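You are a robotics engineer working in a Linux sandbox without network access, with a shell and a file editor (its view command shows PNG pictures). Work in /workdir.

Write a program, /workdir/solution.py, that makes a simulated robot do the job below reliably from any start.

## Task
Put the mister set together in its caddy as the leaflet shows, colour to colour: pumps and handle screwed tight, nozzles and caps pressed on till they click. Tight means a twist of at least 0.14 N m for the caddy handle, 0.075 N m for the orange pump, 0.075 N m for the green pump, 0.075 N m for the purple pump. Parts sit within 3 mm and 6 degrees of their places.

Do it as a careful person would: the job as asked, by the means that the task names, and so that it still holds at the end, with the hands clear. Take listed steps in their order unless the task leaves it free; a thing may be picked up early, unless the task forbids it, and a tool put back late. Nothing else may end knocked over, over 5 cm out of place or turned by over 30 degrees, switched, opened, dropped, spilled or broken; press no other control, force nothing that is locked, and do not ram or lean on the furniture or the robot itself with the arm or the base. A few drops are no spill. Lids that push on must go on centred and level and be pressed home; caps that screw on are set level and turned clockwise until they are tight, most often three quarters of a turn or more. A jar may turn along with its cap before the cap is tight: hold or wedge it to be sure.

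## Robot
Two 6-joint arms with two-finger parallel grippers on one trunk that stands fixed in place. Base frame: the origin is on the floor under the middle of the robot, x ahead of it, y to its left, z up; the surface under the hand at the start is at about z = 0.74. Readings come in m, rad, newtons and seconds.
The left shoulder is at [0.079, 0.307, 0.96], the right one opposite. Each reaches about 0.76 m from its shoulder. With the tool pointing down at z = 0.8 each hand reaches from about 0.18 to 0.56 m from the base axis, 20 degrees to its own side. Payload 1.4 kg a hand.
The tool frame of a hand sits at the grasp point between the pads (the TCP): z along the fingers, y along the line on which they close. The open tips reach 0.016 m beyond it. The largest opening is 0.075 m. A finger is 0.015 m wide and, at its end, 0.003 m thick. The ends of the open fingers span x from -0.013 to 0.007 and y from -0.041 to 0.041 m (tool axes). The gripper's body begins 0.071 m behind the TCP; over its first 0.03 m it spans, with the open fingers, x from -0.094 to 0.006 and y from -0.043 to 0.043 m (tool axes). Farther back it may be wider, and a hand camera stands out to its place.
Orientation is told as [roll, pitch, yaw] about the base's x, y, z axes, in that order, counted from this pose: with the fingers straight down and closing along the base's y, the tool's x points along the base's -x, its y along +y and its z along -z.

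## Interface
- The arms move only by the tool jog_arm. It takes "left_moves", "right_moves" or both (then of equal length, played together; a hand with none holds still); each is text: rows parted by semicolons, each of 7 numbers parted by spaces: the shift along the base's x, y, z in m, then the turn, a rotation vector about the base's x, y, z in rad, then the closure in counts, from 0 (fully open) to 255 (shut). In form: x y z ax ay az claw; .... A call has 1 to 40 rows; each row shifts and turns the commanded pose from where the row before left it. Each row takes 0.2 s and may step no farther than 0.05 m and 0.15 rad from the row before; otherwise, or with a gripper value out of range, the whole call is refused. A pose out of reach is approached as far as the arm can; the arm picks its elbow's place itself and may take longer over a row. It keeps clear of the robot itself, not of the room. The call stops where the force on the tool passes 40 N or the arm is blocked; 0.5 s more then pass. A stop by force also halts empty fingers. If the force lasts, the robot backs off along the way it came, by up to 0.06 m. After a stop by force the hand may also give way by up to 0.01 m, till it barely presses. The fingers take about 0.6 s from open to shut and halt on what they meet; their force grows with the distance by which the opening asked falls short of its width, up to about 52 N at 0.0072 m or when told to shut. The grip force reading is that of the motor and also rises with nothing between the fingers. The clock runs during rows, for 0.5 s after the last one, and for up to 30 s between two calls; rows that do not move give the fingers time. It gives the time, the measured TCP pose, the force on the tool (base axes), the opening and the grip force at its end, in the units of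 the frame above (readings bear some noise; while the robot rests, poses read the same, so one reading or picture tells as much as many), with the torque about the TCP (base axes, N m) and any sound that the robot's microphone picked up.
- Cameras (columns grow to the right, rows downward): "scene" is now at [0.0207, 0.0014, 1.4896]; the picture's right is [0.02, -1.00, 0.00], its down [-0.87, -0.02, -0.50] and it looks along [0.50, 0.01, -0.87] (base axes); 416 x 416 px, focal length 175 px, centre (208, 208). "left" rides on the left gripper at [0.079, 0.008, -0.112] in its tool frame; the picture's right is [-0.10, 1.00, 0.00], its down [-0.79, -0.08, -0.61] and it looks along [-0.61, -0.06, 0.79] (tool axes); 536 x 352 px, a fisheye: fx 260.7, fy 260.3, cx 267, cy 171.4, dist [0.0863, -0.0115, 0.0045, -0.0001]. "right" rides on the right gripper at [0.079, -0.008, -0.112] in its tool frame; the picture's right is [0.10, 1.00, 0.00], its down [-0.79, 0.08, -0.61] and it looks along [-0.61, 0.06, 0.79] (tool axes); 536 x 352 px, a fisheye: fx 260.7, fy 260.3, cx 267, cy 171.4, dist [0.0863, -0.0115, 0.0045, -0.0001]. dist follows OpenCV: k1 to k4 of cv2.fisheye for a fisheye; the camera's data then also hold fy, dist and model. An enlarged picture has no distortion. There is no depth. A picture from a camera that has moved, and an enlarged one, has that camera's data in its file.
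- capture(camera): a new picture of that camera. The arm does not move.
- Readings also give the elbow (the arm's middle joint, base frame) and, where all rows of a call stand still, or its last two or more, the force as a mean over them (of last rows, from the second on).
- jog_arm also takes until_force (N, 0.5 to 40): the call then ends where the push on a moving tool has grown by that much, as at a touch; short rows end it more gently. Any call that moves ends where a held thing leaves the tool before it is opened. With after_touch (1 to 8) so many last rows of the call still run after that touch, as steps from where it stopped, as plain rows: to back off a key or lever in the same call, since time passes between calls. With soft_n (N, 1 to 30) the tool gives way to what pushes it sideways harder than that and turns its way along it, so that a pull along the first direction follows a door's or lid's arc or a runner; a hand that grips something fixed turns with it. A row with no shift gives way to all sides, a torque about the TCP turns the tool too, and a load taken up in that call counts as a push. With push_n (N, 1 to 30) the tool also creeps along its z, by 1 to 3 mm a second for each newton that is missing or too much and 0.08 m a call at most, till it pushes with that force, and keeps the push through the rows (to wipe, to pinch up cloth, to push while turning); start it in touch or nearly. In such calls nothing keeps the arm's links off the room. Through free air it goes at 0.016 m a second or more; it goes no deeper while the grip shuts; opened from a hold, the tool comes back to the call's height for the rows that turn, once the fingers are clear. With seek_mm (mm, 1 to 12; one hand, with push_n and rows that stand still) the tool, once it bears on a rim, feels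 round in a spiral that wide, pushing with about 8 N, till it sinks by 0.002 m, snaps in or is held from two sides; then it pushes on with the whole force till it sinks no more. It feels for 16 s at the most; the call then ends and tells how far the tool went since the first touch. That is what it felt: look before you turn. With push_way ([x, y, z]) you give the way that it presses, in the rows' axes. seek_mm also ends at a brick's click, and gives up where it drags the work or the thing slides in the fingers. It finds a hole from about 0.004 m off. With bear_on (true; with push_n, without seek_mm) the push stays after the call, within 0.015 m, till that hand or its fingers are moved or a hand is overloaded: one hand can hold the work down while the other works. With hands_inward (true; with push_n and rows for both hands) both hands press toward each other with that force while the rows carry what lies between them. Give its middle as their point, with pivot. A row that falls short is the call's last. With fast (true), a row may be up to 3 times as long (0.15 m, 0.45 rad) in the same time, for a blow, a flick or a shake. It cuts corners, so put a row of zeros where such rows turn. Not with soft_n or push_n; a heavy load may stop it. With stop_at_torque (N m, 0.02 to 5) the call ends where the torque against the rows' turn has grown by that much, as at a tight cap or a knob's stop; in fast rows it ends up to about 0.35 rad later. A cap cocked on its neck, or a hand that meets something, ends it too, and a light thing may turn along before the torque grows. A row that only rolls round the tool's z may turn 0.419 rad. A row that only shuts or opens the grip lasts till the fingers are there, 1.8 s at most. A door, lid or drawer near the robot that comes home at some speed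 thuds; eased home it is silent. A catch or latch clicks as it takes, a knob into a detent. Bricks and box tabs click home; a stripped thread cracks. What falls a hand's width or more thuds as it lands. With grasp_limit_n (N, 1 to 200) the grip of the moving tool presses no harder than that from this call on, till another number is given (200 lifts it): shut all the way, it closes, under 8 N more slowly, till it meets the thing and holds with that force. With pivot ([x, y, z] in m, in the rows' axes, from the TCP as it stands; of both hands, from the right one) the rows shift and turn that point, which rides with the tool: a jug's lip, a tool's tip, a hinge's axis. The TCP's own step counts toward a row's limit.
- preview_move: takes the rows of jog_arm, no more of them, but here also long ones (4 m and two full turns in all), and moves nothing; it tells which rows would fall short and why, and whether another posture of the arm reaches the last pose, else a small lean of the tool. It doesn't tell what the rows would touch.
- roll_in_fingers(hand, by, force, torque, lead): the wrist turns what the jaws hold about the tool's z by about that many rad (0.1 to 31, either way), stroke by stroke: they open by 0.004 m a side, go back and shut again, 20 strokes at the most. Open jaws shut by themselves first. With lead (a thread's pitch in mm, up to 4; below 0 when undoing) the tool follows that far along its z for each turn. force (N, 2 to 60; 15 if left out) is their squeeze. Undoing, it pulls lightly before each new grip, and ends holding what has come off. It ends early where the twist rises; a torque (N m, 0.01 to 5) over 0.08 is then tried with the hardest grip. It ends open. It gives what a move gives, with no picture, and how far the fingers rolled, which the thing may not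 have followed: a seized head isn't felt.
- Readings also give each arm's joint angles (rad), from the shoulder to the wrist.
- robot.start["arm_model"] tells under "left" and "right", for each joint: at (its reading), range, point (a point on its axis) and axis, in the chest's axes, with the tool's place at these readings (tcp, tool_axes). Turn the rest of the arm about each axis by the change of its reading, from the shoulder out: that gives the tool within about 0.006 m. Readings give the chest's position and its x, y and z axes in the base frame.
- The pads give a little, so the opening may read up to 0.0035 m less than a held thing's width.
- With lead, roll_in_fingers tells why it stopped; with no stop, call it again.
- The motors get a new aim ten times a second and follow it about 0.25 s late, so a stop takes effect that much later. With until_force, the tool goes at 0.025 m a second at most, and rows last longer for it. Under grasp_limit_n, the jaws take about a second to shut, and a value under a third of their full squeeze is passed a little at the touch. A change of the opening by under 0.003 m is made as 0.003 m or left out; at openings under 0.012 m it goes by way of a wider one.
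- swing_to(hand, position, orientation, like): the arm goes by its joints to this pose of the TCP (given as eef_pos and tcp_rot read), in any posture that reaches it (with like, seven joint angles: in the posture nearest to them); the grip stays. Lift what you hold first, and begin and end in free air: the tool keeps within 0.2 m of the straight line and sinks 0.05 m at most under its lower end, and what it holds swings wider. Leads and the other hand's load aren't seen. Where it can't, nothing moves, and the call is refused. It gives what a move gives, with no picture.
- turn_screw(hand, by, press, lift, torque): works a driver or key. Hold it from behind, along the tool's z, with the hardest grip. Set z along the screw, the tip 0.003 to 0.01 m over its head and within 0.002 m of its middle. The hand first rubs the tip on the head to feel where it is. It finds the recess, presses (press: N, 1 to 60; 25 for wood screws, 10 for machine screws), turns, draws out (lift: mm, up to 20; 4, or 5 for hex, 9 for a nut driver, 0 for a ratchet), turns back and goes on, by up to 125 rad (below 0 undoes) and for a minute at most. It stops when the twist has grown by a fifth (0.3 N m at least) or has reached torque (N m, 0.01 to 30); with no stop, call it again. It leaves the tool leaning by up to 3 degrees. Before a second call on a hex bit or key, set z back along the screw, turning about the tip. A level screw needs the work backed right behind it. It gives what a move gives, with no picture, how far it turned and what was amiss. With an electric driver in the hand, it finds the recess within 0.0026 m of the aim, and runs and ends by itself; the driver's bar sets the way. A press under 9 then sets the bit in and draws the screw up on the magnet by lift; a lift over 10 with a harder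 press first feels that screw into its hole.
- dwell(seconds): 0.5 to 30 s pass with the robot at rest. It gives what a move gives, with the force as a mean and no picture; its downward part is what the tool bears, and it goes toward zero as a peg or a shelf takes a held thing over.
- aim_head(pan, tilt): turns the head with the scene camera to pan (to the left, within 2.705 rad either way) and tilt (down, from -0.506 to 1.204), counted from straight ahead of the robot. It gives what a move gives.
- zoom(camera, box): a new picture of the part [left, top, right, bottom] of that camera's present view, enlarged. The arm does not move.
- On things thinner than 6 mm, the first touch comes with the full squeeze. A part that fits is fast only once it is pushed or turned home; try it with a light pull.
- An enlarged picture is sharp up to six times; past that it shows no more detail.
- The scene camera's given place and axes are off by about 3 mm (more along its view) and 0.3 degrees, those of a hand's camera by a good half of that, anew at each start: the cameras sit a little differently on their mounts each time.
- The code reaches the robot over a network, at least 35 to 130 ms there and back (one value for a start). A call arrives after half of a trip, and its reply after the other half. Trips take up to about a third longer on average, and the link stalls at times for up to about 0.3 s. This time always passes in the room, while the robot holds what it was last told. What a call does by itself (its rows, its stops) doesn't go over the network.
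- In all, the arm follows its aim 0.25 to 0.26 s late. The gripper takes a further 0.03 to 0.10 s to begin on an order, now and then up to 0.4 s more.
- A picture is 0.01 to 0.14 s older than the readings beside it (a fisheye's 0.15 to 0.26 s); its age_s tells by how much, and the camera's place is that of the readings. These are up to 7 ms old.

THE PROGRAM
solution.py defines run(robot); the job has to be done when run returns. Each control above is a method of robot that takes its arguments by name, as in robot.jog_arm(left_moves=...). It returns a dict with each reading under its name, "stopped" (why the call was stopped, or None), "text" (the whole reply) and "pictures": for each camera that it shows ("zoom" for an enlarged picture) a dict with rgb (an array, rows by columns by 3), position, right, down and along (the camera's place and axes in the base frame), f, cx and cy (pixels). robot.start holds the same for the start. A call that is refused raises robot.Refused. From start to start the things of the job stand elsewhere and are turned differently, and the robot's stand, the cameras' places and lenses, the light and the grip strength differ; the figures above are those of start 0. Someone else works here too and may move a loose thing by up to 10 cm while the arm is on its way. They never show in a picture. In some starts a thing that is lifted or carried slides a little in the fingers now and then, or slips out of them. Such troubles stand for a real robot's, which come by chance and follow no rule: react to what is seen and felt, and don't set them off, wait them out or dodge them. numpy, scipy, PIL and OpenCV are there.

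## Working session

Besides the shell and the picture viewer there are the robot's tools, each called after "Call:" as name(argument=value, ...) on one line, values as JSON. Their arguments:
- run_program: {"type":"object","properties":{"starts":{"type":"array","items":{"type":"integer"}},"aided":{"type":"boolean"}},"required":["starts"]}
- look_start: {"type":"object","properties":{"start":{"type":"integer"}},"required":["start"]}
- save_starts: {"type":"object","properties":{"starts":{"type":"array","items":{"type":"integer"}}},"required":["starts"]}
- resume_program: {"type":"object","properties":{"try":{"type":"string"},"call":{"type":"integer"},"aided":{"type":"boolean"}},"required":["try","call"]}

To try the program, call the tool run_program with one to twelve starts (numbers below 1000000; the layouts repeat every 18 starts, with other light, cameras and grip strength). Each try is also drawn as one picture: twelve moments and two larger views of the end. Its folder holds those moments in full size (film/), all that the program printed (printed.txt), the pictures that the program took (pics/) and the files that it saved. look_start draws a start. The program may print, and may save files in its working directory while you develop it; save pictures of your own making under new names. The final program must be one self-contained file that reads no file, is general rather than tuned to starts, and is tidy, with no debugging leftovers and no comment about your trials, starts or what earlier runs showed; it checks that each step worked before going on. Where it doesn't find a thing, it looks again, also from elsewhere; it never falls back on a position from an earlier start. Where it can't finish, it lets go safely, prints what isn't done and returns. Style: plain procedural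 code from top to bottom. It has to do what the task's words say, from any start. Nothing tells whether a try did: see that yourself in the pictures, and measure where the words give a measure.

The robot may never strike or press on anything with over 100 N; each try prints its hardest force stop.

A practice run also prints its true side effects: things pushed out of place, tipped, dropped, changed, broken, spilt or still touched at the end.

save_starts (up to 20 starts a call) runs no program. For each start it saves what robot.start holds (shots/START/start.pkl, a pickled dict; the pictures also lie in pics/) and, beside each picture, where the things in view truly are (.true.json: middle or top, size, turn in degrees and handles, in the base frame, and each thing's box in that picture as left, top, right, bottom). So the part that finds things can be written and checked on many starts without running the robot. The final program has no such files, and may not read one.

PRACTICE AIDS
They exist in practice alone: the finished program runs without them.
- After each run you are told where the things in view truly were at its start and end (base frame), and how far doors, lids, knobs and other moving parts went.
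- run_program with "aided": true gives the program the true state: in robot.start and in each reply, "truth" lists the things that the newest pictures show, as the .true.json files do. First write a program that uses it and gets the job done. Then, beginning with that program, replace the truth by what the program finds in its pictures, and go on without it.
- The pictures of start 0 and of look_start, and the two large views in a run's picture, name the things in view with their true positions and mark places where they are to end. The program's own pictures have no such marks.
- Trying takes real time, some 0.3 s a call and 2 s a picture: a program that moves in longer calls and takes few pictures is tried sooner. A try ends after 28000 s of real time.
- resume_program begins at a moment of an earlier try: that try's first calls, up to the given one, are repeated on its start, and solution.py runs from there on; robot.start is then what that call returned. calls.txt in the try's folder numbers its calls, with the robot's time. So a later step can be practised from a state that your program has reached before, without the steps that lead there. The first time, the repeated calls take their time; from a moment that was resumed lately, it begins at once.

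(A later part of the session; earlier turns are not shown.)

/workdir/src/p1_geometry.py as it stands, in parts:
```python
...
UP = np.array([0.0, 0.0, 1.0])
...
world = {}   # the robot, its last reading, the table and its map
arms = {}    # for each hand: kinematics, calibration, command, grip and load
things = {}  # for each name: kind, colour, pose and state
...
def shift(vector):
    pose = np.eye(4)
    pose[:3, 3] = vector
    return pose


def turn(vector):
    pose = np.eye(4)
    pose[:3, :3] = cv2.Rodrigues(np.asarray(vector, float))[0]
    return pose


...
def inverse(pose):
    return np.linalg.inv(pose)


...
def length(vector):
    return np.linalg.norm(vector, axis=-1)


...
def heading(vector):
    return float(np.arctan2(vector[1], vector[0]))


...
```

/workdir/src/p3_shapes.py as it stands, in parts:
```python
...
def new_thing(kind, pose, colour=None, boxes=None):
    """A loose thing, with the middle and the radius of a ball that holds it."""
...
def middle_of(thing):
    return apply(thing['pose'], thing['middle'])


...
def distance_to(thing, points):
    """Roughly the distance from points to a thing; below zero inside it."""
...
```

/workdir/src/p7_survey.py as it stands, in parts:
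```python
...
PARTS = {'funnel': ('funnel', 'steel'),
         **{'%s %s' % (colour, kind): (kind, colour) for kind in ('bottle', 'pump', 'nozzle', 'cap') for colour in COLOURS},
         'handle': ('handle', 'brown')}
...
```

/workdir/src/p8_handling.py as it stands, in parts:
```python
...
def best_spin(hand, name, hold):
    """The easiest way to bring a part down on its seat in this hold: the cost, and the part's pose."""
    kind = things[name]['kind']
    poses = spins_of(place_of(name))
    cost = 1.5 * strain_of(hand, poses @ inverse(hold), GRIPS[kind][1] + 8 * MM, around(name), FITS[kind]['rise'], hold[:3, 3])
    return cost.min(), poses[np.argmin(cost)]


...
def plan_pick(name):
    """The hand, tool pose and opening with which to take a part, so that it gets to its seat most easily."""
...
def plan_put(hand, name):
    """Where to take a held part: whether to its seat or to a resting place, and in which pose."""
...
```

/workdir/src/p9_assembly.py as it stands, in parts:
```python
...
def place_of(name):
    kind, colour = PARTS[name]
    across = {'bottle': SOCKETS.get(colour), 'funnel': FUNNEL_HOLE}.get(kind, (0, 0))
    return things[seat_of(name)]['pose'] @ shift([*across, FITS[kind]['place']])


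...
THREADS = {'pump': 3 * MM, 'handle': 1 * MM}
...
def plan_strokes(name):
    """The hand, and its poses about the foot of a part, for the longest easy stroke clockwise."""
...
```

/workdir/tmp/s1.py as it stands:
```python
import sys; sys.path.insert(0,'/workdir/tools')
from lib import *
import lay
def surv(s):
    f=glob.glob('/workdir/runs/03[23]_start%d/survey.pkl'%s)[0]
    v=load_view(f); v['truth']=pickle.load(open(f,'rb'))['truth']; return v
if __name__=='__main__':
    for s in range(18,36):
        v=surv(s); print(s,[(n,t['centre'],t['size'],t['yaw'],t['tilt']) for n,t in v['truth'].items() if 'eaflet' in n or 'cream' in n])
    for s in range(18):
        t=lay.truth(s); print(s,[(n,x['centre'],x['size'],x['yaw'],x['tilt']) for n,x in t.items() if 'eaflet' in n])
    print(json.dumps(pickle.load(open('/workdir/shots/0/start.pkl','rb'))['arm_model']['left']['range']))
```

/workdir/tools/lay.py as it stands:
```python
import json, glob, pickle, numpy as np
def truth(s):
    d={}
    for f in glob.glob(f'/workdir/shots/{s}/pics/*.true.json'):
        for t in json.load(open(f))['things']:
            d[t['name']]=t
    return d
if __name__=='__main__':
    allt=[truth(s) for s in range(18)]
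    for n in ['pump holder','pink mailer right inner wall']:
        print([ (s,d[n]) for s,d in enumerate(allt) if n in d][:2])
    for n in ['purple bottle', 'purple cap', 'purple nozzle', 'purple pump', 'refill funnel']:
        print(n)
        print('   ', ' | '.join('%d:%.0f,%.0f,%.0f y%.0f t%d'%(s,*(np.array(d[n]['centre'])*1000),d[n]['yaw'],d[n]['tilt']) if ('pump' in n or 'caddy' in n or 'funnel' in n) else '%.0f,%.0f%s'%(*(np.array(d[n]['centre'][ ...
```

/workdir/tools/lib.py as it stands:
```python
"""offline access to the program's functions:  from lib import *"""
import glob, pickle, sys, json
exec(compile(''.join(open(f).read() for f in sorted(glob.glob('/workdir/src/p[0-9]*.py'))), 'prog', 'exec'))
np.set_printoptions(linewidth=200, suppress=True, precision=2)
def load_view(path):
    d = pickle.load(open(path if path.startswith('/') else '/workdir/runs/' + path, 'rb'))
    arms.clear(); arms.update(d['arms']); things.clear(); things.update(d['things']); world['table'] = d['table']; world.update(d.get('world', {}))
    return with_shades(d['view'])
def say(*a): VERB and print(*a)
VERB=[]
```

```bash
cd /workdir && cat > tmp/pl.py <<'E'
import sys,time; sys.path.insert(0,'/workdir/tmp')
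from s1 import *
import lib
def load(s):
    d=pickle.load(open('/workdir/tmp/det%d.pkl'%s,'rb')); things.clear(); things.update(d['things']); arms.clear(); arms.update(d['arms'])
    world.clear(); world.update(table=.74,facing=d['facing'],upset=False)
    T=dict(lay.truth(s%18)); T.update(d['truth']); unk=[]
    for n,(k,c) in PARTS.items():
        t=T.get({'funnel':'refill funnel','handle':'caddy handle'}.get(n,n))
        if t is None: continue
        if n not in things or length(middle_of(things[n])-t['centre'])>.015:
            if k=='pump':
                y=np.radians(t['yaw']+90); P=shift(t['centre'])@turn(UP*y)@turn([0,np.pi/2,0])@shift(-UP*.0435); unk.append(n)
            else: P=shift(np.array(t['centre'])-UP*t['size'][2]/2)
            things[n]=new_thing(k,P,c)
    for n in [n for n in things if 'clutter' in n]:
        if min(distance_to(things[n],middle_of(things[m])) for m in PARTS if m in things)<.02 or things[n]['extent']<.03: del things[n]
    return T,unk
if __name__=='__main__':
  for s in map(int,sys.argv[1:]):
    T,unk=load(s); log=[]; lib.say=lambda *a: log.append(a); t0=time.time(); out=[]
    for kind in ('funnel','bottle','pump','nozzle','cap','handle'):
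        names=sorted((n for n in PARTS if PARTS[n][0]==kind),key=lambda n:-length(place_of(n)[:2,3]))
        for n in names:
            txt=kind[0]+n[0].upper()+('?' if n in unk else '')+':'
            try:
                for _ in range(4):
                    h,tool,w=plan_pick(n); l=log[-1]; arms[h].update(load=n,hold=inverse(tool)@things[n]['pose'])
                    g=float(l[4].split()[1]); seat,pose=plan_put(h,n); c=best_spin(h,n,arms[h]['hold'])[0]; arms[h]['load']=None
                    txt+='%s%s(%.0f'%(h[0],l[3][5:],g)+(',%.0f)'%c if seat else ')>'); things[n]['pose']=pose
                    if seat: break
            except Trouble as e: txt+='FAIL'
            things[n]['pose']=place_of(n); things[n]['state']='set'
            if kind in THREADS:
                try: plan_strokes(n); w=log[-1][3].split(); txt+='s%s%s/%s/%.0f'%(log[-1][2][0],w[1],w[3],float(w[5]))
                except Trouble: txt+='sFAIL'
            out.append(txt)
    print(s%18,'%.0fs'%(time.time()-t0),' '.join(out),flush=True)
E
python3 - <<'E'
import sys; sys.path.insert(0,'/workdir/tmp')
from s1 import *
for s in range(18,36):
    d=pickle.load(open('/workdir/tmp/det%d.pkl'%s,'rb'))
    for n,th in d['things'].items():
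        if 'pump' in n and n in d['truth'] and length(middle_of(th)-d['truth'][n]['centre'])<.012: print('%.0f'%((np.degrees(heading(th['pose'][:,2]))-d['truth'][n]['yaw'])%360),end=' ')
E
export OMP_NUM_THREADS=1 OPENBLAS_NUM_THREADS=1; timeout 570 python3 tmp/pl.py 18 19 20 21 22 23 24 25 26 > tmp/o1 2>&1 & timeout 570 python3 tmp/pl.py 27 28 29 30 31 32 33 34 35 > tmp/o2 2>&1; wait; echo; cat tmp/o1 tmp/o2
```

```text
273 180 181 22 90 179 180 180 181 260 180 178 179 177 179 180 181 177 180 182 260 269 180 180 181 180 180 181 182 98 181 179 175 289 177 180 89 89 181 181 179 271 181 179 179 270 91 
0 20s fF:r20(0,5) bG:l40(1,7) bO:l30(1,6) bP:l30(1,6) pG:r-50(1,5)sr40/108/2 pO?:r-100(6)>l-50(1,5)sl40/108/2 pP:r110(1)>r50(2,3)sr10/108/0 nG:r30(1,1) nO:l30(1,1) nP:r20(0,1) cG:r30(2,1) cO:l30(1,1) cP:l30(1,1) hH:l40(1,2)sr40/108/2
1 12s fF:r30(1,6) bP:l30(1,6) bO:r30(1,6) bG:l40(1,7) pP:r60(2,5)sl40/108/2 pO:r70(0,6)sr20/108/1 pG:FAILsr20/108/1 nP:r40(1,2) nO:r50(18,3) nG:r20(0,1) cP:l30(1,2) cO:l40(2,2) cG:l30(1,1) hH:l40(1,2)sr40/108/2
2 23s fF:l60(4,9) bP:l10(0,5) bG:l0(0,5) bO:l0(0,5) pP:r-50(2)>l-40(2,3)sl0/108/0 pG:l-60(2,5)sl0/108/0 pO:l110(0)>l50(2,3)sl0/108/0 nP:l40(2,2) nG:l0(0,0) nO:l30(1,1) cP:l10(0,0) cG:l0(0,0) cO:l0(0,0) hH:l10(0,0)sl0/108/0
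3 13s fF:r40(2,8) bP:l20(0,5) bG:l0(0,5) bO:l10(0,5) pP:FAILsl20/108/1 pG?:FAILsl0/108/0 pO:r70(2,6)sl10/108/0 nP:l30(1,1) nG:l20(0,1) nO:r50(7,3) cP:l20(0,1) cG:l20(1,1) cO:l20(0,1) hH:l20(0,1)sl20/108/1
4 24s fF:r20(0,5) bP:l50(2,8) bG:r30(1,6) bO:l30(1,6) pP:r70(8,6)sr50/108/2 pG:r-80(0)>l50(2,3)sr50/108/3 pO:r110(0)>r50(2,3)sr20/108/1 nP:r40(1,2) nG:r40(1,2) nO:r20(0,1) cP:r40(2,2) cG:l40(2,2) cO:r20(0,1) hH:l50(2,3)sr40/108/2
5 10s fF:r20(1,5) bO:r40(1,7) bG:r30(1,6) bP:l40(1,7) pO:FAILsr40/108/2 pG:r70(1,6)sr20/108/1 pP:r70(0,6)sr10/108/0 nO:r30(1,2) nG:FAIL nP:FAIL cO:l50(6,5) cG:l50(5,7) cP:l40(2,2) hH:l50(2,3)sr30/108/2
6 11s fF:r30(1,6) bP:l50(2,8) bG:l40(1,7) bO:l50(2,8) pP:r50(2,3)sr30/108/1 pG:FAILsr40/108/2 pO:r-40(3,3)sr20/108/1 nP:r30(1,1) nG:r30(1,2) nO:r20(0,1) cP:r30(1,1) cG:r30(1,3) cO:l30(1,1) hH:l50(2,3)sr30/108/2
7 22s fF:r40(2,8) bP:l30(1,6) bO:l30(1,6) bG:l20(0,5) pP:r130(12)>l60(1,5)sl40/108/2 pO:FAILsl40/108/2 pG:r-80(12)>l-40(2,3)sl20/108/1 nP:l30(1,2) nO:r30(1,2) nG:l40(1,2) cP:l40(1,2) cO:l30(1,1) cG:l20(0,1) hH:l40(1,2)sl50/108/2
8 15s fF:r40(2,7) bG:l30(1,6) bP:r40(1,7) bO:l20(1,5) pG:FAILsl40/96/2 pP:FAILsr50/96/2 pO:r110(0)>r50(2,3)sl20/108/1 nG:l40(1,2) nP:r40(1,2) nO:l20(0,1) cG:l40(1,2) cP:l40(1,3) cO:l20(0,1) hH:l40(1,2)sl50/108/2
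9 12s fF:r20(0,5) bG:l20(0,5) bP:l20(0,6) bO:l0(0,5) pG:r60(2,5)sl30/108/1 pP:l-40(10,4)sl30/108/2 pO:r60(1,5)sl0/108/0 nG:l40(1,2) nP:l30(1,1) nO:l20(0,1) cG:l30(1,1) cP:l30(1,1) cO:l40(1,2) hH:l30(1,1)sl20/108/1
10 13s fF:r20(0,5) bP:l0(0,5) bG:l30(2,6) bO:l0(0,5) pP:FAILsl0/108/0 pG?:FAILsl0/108/0 pO:l-40(2,3)sl0/108/0 nP:r30(1,2) nG:r30(1,1) nO:r10(0,0) cP:l20(0,1) cG:l30(1,1) cO:l0(0,0) hH:l10(0,0)sl0/108/0
prog:1318: RuntimeWarning: invalid value encountered in arccos
11 12s fF:l50(4,8) bO:l10(0,5) bP:FAIL bG:l0(0,5) pO:FAILsl10/108/0 pP:FAILsl0/108/0 pG:l-50(1,4)sl0/108/0 nO:l20(0,1) nP:l0(0,0) nG:l20(0,1) cO:l30(1,1) cP:FAIL cG:l40(1,2) hH:l20(1,1)sl10/108/0
12 23s fF:r20(0,6) bG:l10(0,5) bP:l20(0,5) bO:FAIL pG:r-80(0)>l50(2,3)sl20/108/1 pP?:FAILsl30/108/1 pO:r-90(1)>l-40(2,3)sl0/108/0 nG:l30(2,1) nP:r40(10,2) nO:l20(0,1) cG:l30(1,1) cP:l40(2,2) cO:l0(0,0) hH:l20(1,1)sl20/108/1
13 17s fF:r30(1,6) bG:l20(0,5) bO:l0(0,5) bP:l0(0,5) pG:r-40(2,13)sl10/108/1 pO:r120(10)>l-40(2,3)sl0/108/0 pP:r-70(4,7)sl0/108/0 nG:r40(1,2) nO:r50(2,3) nP:r20(0,1) cG:l20(0,1) cO:l10(0,0) cP:l10(0,0) hH:l10(0,0)sl10/108/0
14 21s fF:r30(1,6) bP:l20(0,5) bG:l30(1,6) bO:l10(0,5) pP?:r100(13)>r50(2,3)sl20/108/1 pG:l-40(2,3)sl0/108/0 pO:r60(1,5)sl10/108/0 nP:r40(1,3) nG:l10(0,0) nO:r30(1,1) cP:l-20(1,3) cG:l10(0,0) cO:l20(0,1) hH:l30(1,1)sl30/108/1
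15 30s fF:r40(2,7) bP:l40(2,7) bO:l40(2,7) bG:l30(1,6) pP:r-100(14)>r50(2,3)sl50/108/3 pO?:r100(6)>r50(2,3)sr30/108/1 pG:r-70(0,14)sl30/108/1 nP:r50(2,3) nO:r40(2,2) nG:l30(1,1) cP:l40(1,2) cO:r30(1,1) cG:l30(1,1) hH:l50(2,3)sr50/96/3
16 24s fF:r40(2,7) bG:l60(5,9) bP:l30(1,6) bO:l40(1,7) pG:r120(6)>r70(2,7)sl40/108/2 pP:r-80(0)>l50(2,3)sl40/108/3 pO:r100(0)>r60(1,5)sl10/108/0 nG:l30(1,1) nP:l40(2,2) nO:l40(2,2) cG:l30(1,1) cP:l40(1,2) cO:FAIL hH:l40(2,2)sl40/108/2
17 14s fF:r20(0,5) bO:l50(3,8) bG:l0(0,5) bP:l10(0,5) pO:FAILsl0/108/0 pG?:FAILsl0/108/0 pP:FAILsl0/108/0 nO:l10(0,0) nG:r30(25,1) nP:l10(0,0) cO:l20(0,1) cG:l0(0,0) cP:l20(0,1) hH:FAILsl0/108/0
```

```bash
cd /workdir && wc -l src/*.py
```

```text
    72 src/dev.py
    65 src/devhook.py
    41 src/kin.py
   221 src/p1_geometry.py
   154 src/p2_motion.py
   137 src/p3_shapes.py
   169 src/p4_vision.py
    83 src/p5_calibration.py
   143 src/p6_planning.py
   359 src/p7_survey.py
   269 src/p8_handling.py
   360 src/p9_assembly.py
    33 src/vis.py
  2106 total
```

```bash
cd /workdir && cat src/p1_geometry.py src/p2_motion.py
```

```text
"""Put the mister set together in its caddy, in the order of the leaflet.

Lengths are in metres and poses are 4 x 4 matrices. A part's pose has its origin at the part's foot and its z along
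the part's axis. "Motor" angles are those that the robot reads; "link" angles include the calibrated errors.
"""
import itertools

import cv2
import numpy as np
from scipy.optimize import least_squares
from scipy.spatial.transform import Rotation

HANDS = ('left', 'right')
COLOURS = ('orange', 'green', 'purple')
MM = 0.001
UP = np.array([0.0, 0.0, 1.0])
FINGERS_DOWN = np.diag([-1.0, 1.0, -1.0, 1.0])

world = {}   # the robot, its last reading, the table and its map
arms = {}    # for each hand: kinematics, calibration, command, grip and load
things = {}  # for each name: kind, colour, pose and state


class Trouble(Exception):
    """A step did not go as it should."""


class Stopped(Trouble):
    """The robot ended a move early."""


# ---------------------------------------------------------------- poses

def shift(vector):
    pose = np.eye(4)
    pose[:3, 3] = vector
    return pose


def turn(vector):
    pose = np.eye(4)
    pose[:3, :3] = cv2.Rodrigues(np.asarray(vector, float))[0]
    return pose


def nudge(six):
    """The pose given by a shift and a rotation vector."""
    return shift(six[:3]) @ turn(six[3:])


def rotation_vector(pose):
    return Rotation.from_matrix(pose[..., :3, :3]).as_rotvec()


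def six_of(pose):
    return np.concatenate([pose[..., :3, 3], rotation_vector(pose)], axis=-1)


def inverse(pose):
    return np.linalg.inv(pose)


def apply(pose, points):
    return np.asarray(points) @ pose[:3, :3].T + pose[:3, 3]


def unit(vector):
    return vector / np.maximum(length(vector), 1e-12)[..., None]


def length(vector):
    return np.linalg.norm(vector, axis=-1)


def angle_between(a, b):
    return float(np.arctan2(length(np.cross(a, b)), np.dot(a, b)))


def swing(a, b):
    """The shortest turn that takes direction a to direction b."""
    axis = np.cross(a, b)
    if length(axis) < 1e-9:
        axis = np.cross(a, [0.6, 0.8, 0.0])
    return turn(unit(axis) * angle_between(a, b))


def about(point, motion):
    return shift(point) @ motion @ shift(-np.asarray(point))


def heading(vector):
    return float(np.arctan2(vector[1], vector[0]))


def level(yaw):
    return np.array([np.cos(yaw), np.sin(yaw), 0.0])


def tool_pose(position, yaw, tilt=0.0):
    """Fingers down, leaning towards yaw by tilt; the jaws close level and the camera is on the side away from yaw."""
    return shift(position) @ turn(UP * yaw) @ turn([0, -tilt, 0]) @ FINGERS_DOWN


def is_lying(pose):
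    return abs(pose[2, 2]) < 0.8


def between(a, b, share):
    pose = turn(rotation_vector(b @ inverse(a)) * share) @ a
    pose[:3, 3] = a[:3, 3] + (b[:3, 3] - a[:3, 3]) * share
    return pose


# ---------------------------------------------------------------- arm kinematics

JOINTS = [0, 1, 3, 4, 5, 6]
SQUARE = np.array([0, 0, np.pi / 2, np.pi / 2, np.pi / 2, 0])


def build_arm(start, hand):
    model = start['arm_model'][hand]
    chest = np.array(start['chest position'])
    point = np.array(model['point'])[JOINTS] + chest
    axis = unit(np.array(model['axis'])[JOINTS])
    twist = np.zeros((6, 4, 4))
    for i in range(6):
        twist[i, :3, :3] = np.cross(np.eye(3), axis[i])
        twist[i, :3, 3] = np.cross(point[i], axis[i])
    tool = shift(np.array(model['tcp']) + chest)
    tool[:3, :3] = Rotation.from_matrix(np.array(model['tool_axes']).T).as_matrix()
    arm = dict(at=np.array(model['at'])[JOINTS], range=np.array(model['range'])[JOINTS], point=point, axis=axis,
               twist=twist, tool=tool)
    arm['square'] = chain(arm, SQUARE)
    return arm


def chain(arm, q):
    """The tool's pose and the joints' points and axes at the angles q, which may be a stack."""
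    q = np.asarray(q)
    pose = np.broadcast_to(np.eye(4), q.shape[:-1] + (4, 4))
    points, axes = [], []
    for i, twist in enumerate(arm['twist']):
        points.append(pose[..., :3, :3] @ arm['point'][i] + pose[..., :3, 3])
        axes.append(pose[..., :3, :3] @ arm['axis'][i])
        angle = (q[..., i] - arm['at'][i])[..., None, None]
        pose = pose @ (np.eye(4) + np.sin(angle) * twist + (1 - np.cos(angle)) * (twist @ twist))
    return pose @ arm['tool'], np.stack(points, -2), np.stack(axes, -2)


def jacobian(arm, q, point):
    _, points, axes = chain(arm, q)
    return np.vstack([np.cross(axes, point - points).T, axes.T])


def link_angles(arm, pose):
    """The elbow-up angles for a pose or a stack of poses, and how far (rad) they stay from every limit."""
    tool, point, axis = arm['square']
    wrist_in_tool = apply(inverse(tool), [point[5, 0], point[5, 1], point[4, 2]])
    wrist = pose[..., :3, :3] @ wrist_in_tool + pose[..., :3, 3] - point[0]
    azimuth = np.arctan2(wrist[..., 1], wrist[..., 0])
    out = np.stack([np.cos(azimuth), np.sin(azimuth), 0 * azimuth], -1)
    along = pose[..., :3, 2]
    side = np.arcsin(np.clip((along * np.cross(UP, out)).sum(-1), -1, 1))
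    pitch = np.arctan2((along * out).sum(-1), -along[..., 2])
    shoulder, upper, fore, drop = point[1] - point[0], point[2] - point[1], point[3] - point[2], point[3, 2] - point[4, 2]
    a, b = np.hypot(upper[0], upper[2]), np.hypot(fore[0], fore[2])
    r = length(wrist[..., :2]) - drop * np.sin(pitch) - shoulder[0]
    z = wrist[..., 2] + drop * np.cos(pitch) - shoulder[2]
    span, lean = np.hypot(r, z), np.arctan2(r, z)
    at_shoulder = np.arccos(np.clip((a * a + span * span - b * b) / (2 * a * span), -1, 1))
    at_wrist = np.arccos(np.clip((b * b + span * span - a * a) / (2 * b * span), -1, 1))
    q2 = lean - at_shoulder - np.arctan2(upper[0], upper[2])
    q3 = lean + at_wrist - np.arctan2(fore[0], fore[2]) + np.pi / 2 - q2
    x0 = -(np.cos(pitch)[..., None] * out + np.sin(pitch)[..., None] * UP)
    roll = np.arctan2((np.cross(x0, pose[..., :3, 0]) * along).sum(-1), (x0 * pose[..., :3, 0]).sum(-1))
    q = np.stack([azimuth * np.sign(axis[0, 2]), q2, q3, np.pi - pitch - q2 - q3,
                  np.pi / 2 + side * np.sign(axis[4, 0]), -roll * np.sign(axis[5, 2])], -1)
    room = np.minimum(q - arm['range'][:, 0], arm['range'][:, 1] - q).min(-1)
    return q, np.minimum(room, np.where(span < a + b, (at_shoulder + at_wrist) / 2 - 0.03, a + b - span - 0.03))


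def weight_torque(arm, q):
    """Roughly the torque (N m) of the arm's own weight on each joint."""
    pose, points, axes = chain(arm, q)
    torque = np.zeros(np.shape(q))
    centres = [(points[..., i, :] + points[..., i + 1, :]) / 2 for i in (1, 2, 3)]
    centres.append(points[..., 5, :] + 0.02 * pose[..., :3, 2])
    for centre, weight, joints in zip(centres, (14.0, 10.0, 8.0, 8.0), (2, 3, 4, 6)):
        moment = (np.cross(centre[..., None, :] - points, -weight * UP) * axes).sum(-1)
        torque[..., :joints] += moment[..., :joints]
    return torque


def joint_error(arm, q, slack, errors):
    """Link angles less motor angles: fixed offsets, sag under weight, and play on the side that slack tells."""
    return errors[:6] + errors[6:12] * weight_torque(arm, q) - errors[12:18] * slack


def base_error(arm, errors):
    return about(arm['point'][0], nudge(errors[24:30]))


def motor_angles(hand, pose):
    """The motor angles that truly bring the tool to a pose, and their room to the limits."""
    arm = arms[hand]
    q, room = link_angles(arm, inverse(base_error(arm, arm['errors'])) @ pose)
    motor = q - joint_error(arm, q, 0.0, arm['errors'])
    return motor, np.minimum(room, np.minimum(motor - arm['range'][:, 0], arm['range'][:, 1] - motor).min(-1))


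def tool_at(hand, q, slack=0.0, errors=None):
    """Where the tool truly is at these motor angles."""
    arm = arms[hand]
    errors = arm['errors'] if errors is None else errors
    return base_error(arm, errors) @ chain(arm, q + joint_error(arm, q, slack, errors))[0]


def tool_now(hand):
    return tool_at(hand, arms[hand]['q'], arms[hand]['slack'])


# ---------------------------------------------------------------- readings and motion

STIFFNESS = np.array([80.0, 80.0, 80.0, 12.0, 10.0, 10.0])         # N m per rad of each joint's servo
FRICTION_BAND = np.array([3.5, 11.0, 9.5, 6.0, 5.0, 6.0]) / 1000   # rad by which a moving joint trails its command
PLAY = 0.003
FULL_OPENING = 0.075


def read_pose(reading, hand):
    pose = shift(reading[hand + '_eef_pos'])
    pose[:3, :3] = Rotation.from_euler('xyz', reading[hand + '_tcp_rot']).as_matrix()
    return pose @ FINGERS_DOWN


def take_reading(reading):
    """Keep a reply: the motor angles, sharpened by the tool's pose, and the side on which each joint's play lies."""
    world['reading'] = reading
    for hand, arm in arms.items():
        q = np.array(reading[hand + '_joint angles'])[JOINTS]
        pose, seen = chain(arm, q)[0], read_pose(reading, hand)
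        weight = np.array([10.0, 10.0, 10.0, 2.0, 2.0, 2.0])
        gap = np.r_[seen[:3, 3] - pose[:3, 3], rotation_vector(seen @ inverse(pose))] * weight
        slope = jacobian(arm, q, pose[:3, 3]) * weight[:, None]
        q = q + np.linalg.solve(slope.T @ slope + np.eye(6), slope.T @ gap)
        arm['slack'] = np.clip(arm['slack'] + (q - arm.get('q', q)) / PLAY, -1, 1)
        arm['q'] = q
        arm['width'] = reading[hand + '_gripper_width']
        if arm['load']:
            things[arm['load']]['pose'] = tool_now(hand) @ arm['hold']
    return reading


def relax(hand):
    """Set the command to where the arm is, after a move that ended early."""
    arm = arms[hand]
    arm['aim'] = np.clip(arm['q'], arm['range'][:, 0] + 0.02, arm['range'][:, 1] - 0.02)
    pose = arm['command'] = chain(arm, arm['aim'])[0]
    angles = Rotation.from_matrix((pose @ FINGERS_DOWN)[:3, :3]).as_euler('xyz')
    take_reading(world['robot'].swing_to(hand=hand, position=pose[:3, 3].tolist(), orientation=angles.tolist(),
                                         like=np.insert(arm['aim'], 2, 0.0).tolist()))


def send(hand, aims, **options):
    """Command a list of motor angles, a row for each, splitting steps that would be too long."""
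    arm = arms[hand]
    points = [arm['aim']]
    for aim in np.clip(aims, arm['range'][:, 0] + 0.012, arm['range'][:, 1] - 0.012):
        ends = chain(arm, np.array([points[-1], aim]))[0]
        size = max(length(ends[1, :3, 3] - ends[0, :3, 3]) / 0.044, length(rotation_vector(ends[1] @ inverse(ends[0]))) / 0.135,
                   np.abs(aim - points[-1]).max() / 0.2)
        points.extend(np.linspace(points[-1], aim, int(size) + 2)[1:])
    rows = []
    for pose in chain(arm, np.array(points[1:]))[0]:
        # The robot rounds its rows, so each row makes up for what the last one left over.
        move = np.round(pose[:3, 3] - arm['command'][:3, 3], 4)
        spin = np.round(rotation_vector(pose @ inverse(arm['command'])), 4)
        arm['command'] = shift(move) @ about(arm['command'][:3, 3], turn(spin)) @ arm['command']
        rows.append('%.4f %.4f %.4f %.4f %.4f %.4f %d' % (*move, *spin, arm['claw']))
    for first in range(0, len(rows), 40):
        reading = take_reading(world['robot'].jog_arm(**{hand + '_moves': ';'.join(rows[first:first + 40])}, **options))
        if reading['stopped'] or hand + ' hand out of reach' in reading['text']:
            relax(hand)
            raise Stopped('the %s arm stopped: %s' % (hand, reading['stopped'] or 'out of reach'), reading)
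    arm['aim'] = np.array(points[-1])
    return reading


def follow(hand, path, pace=1.0, learn=True, extra=0.0):
    """Move smoothly through motor angles, leading each joint by its friction. Pace 1 is about 0.17 m a second."""
    arm = arms[hand]
    corners = np.vstack([arm['q'], path])
    fine = np.vstack([np.linspace(a, b, 8, endpoint=False) for a, b in zip(corners, corners[1:])] + [corners[-1]])
    poses = chain(arm, fine)[0]
    cost = np.maximum(length(np.diff(poses[:, :3, 3], axis=0)) / 0.036,
                      length(rotation_vector(poses[1:] @ inverse(poses[:-1]))) / 0.115) / pace
    run_length = np.r_[0, np.cumsum(cost + 1e-9)]
    count = int(np.ceil(run_length[-1]))
    speeds = np.ones(1) if count < 2 else np.r_[0.5, np.ones(count - 1), 0.5, 0.2]
    marks = np.cumsum(speeds) / speeds.sum() * run_length[-1]
    points = np.array([np.interp(marks, run_length, fine[:, j]) for j in range(6)]).T
    way = np.clip(np.diff(np.vstack([arm['q'], points]), axis=0) / (0.001 * speeds[:, None]), -1, 1)
    before = arm['q']
    reading = send(hand, points + arm['band'] * way - arm['bias'] + extra)
    if learn:
        miss = np.clip(arm['q'] - points[-1], -0.02, 0.02) * (np.abs(arm['q'] - before) > 0.01) * (np.abs(way[-1]) == 1)
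        arm['bias'] = arm['bias'] + 0.25 * miss
        arm['band'] = np.clip(arm['band'] - 0.1 * miss * way[-1], 0.4 * FRICTION_BAND, 2.5 * FRICTION_BAND)
    return reading


def line(hand, start, goal):
    """Motor angles along the straight line between two poses."""
    count = int(max(length(goal[:3, 3] - start[:3, 3]) / 0.012, length(rotation_vector(goal @ inverse(start))) / 0.08)) + 1
    return motor_angles(hand, np.array([between(start, goal, (k + 1) / count) for k in range(count)]))


def glide(hand, goal, pace=0.5, **options):
    """Move the tool along a straight line to a pose."""
    path, room = line(hand, tool_now(hand), goal)
    if room[-1] < -0.035:
        raise Trouble('a pose is out of reach of the %s arm' % hand)
    return follow(hand, path, pace, **options)


def rest(hand, rows=1, **options):
    return send(hand, [arms[hand]['aim']] * rows, **options)


def open_to(hand, width):
    arms[hand]['claw'] = int(np.clip(round(255 * (1 - width / FULL_OPENING)), 0, 255))
    rest(hand, 2)


def squeeze(hand, force):
    """Shut the fingers with a limited force and give the width that they stop at."""
    arms[hand]['claw'] = 255
    rest(hand, 4, grasp_limit_n=force)
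    return arms[hand]['width']


def descent(hand, goal, drop):
    """Motor angles straight down to a pose, 3 mm apart."""
    heights = np.linspace(drop, 0, int(round(drop / (3 * MM))) + 1)
    return motor_angles(hand, np.array([shift(UP * height) @ goal for height in heights]))[0]


def lead_down(hand, goal):
    """By how much the command must lead the joints against their friction on the way down to a pose."""
    path = descent(hand, goal, 12 * MM)
    return FRICTION_BAND * np.clip((path[-1] - path[0]) / 0.004, -1, 1) * [0, 1, 1, 1, 0, 0]


def plunge(hand, goal, drop, lead):
    """Rise above a pose and come straight down to it without a halt, so that no joint sticks."""
    path = descent(hand, goal, drop)
    return send(hand, [path[0] - lead, path[0] - lead, path[0] + lead / 2, *(path[1:] + lead)])


def bearing(hand, q, point, force):
    """By how much the command must lead the motor angles q for a point of the tool to bear down with a force."""
    return jacobian(arms[hand], q, apply(tool_at(hand, q), point))[:3].T @ (-UP * force) / STIFFNESS


def sink(hand, depth, point, force):
    """Go on straight down from where the command stands, then bear down with a force at a point of the tool."""
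    arm = arms[hand]
    start = tool_now(hand)
    depths = np.linspace(0, depth, int(abs(depth) / (2.5 * MM)) + 2)
    path = motor_angles(hand, np.array([shift(-UP * d) @ start for d in depths]))[0]
    aims = arm['aim'] + path[1:] - path[0]
    load = bearing(hand, path[-1], point, force)
    return send(hand, [*aims, *np.linspace(aims[-1], aims[-1] + load, int(force / 3) + 2)[1:]])
```

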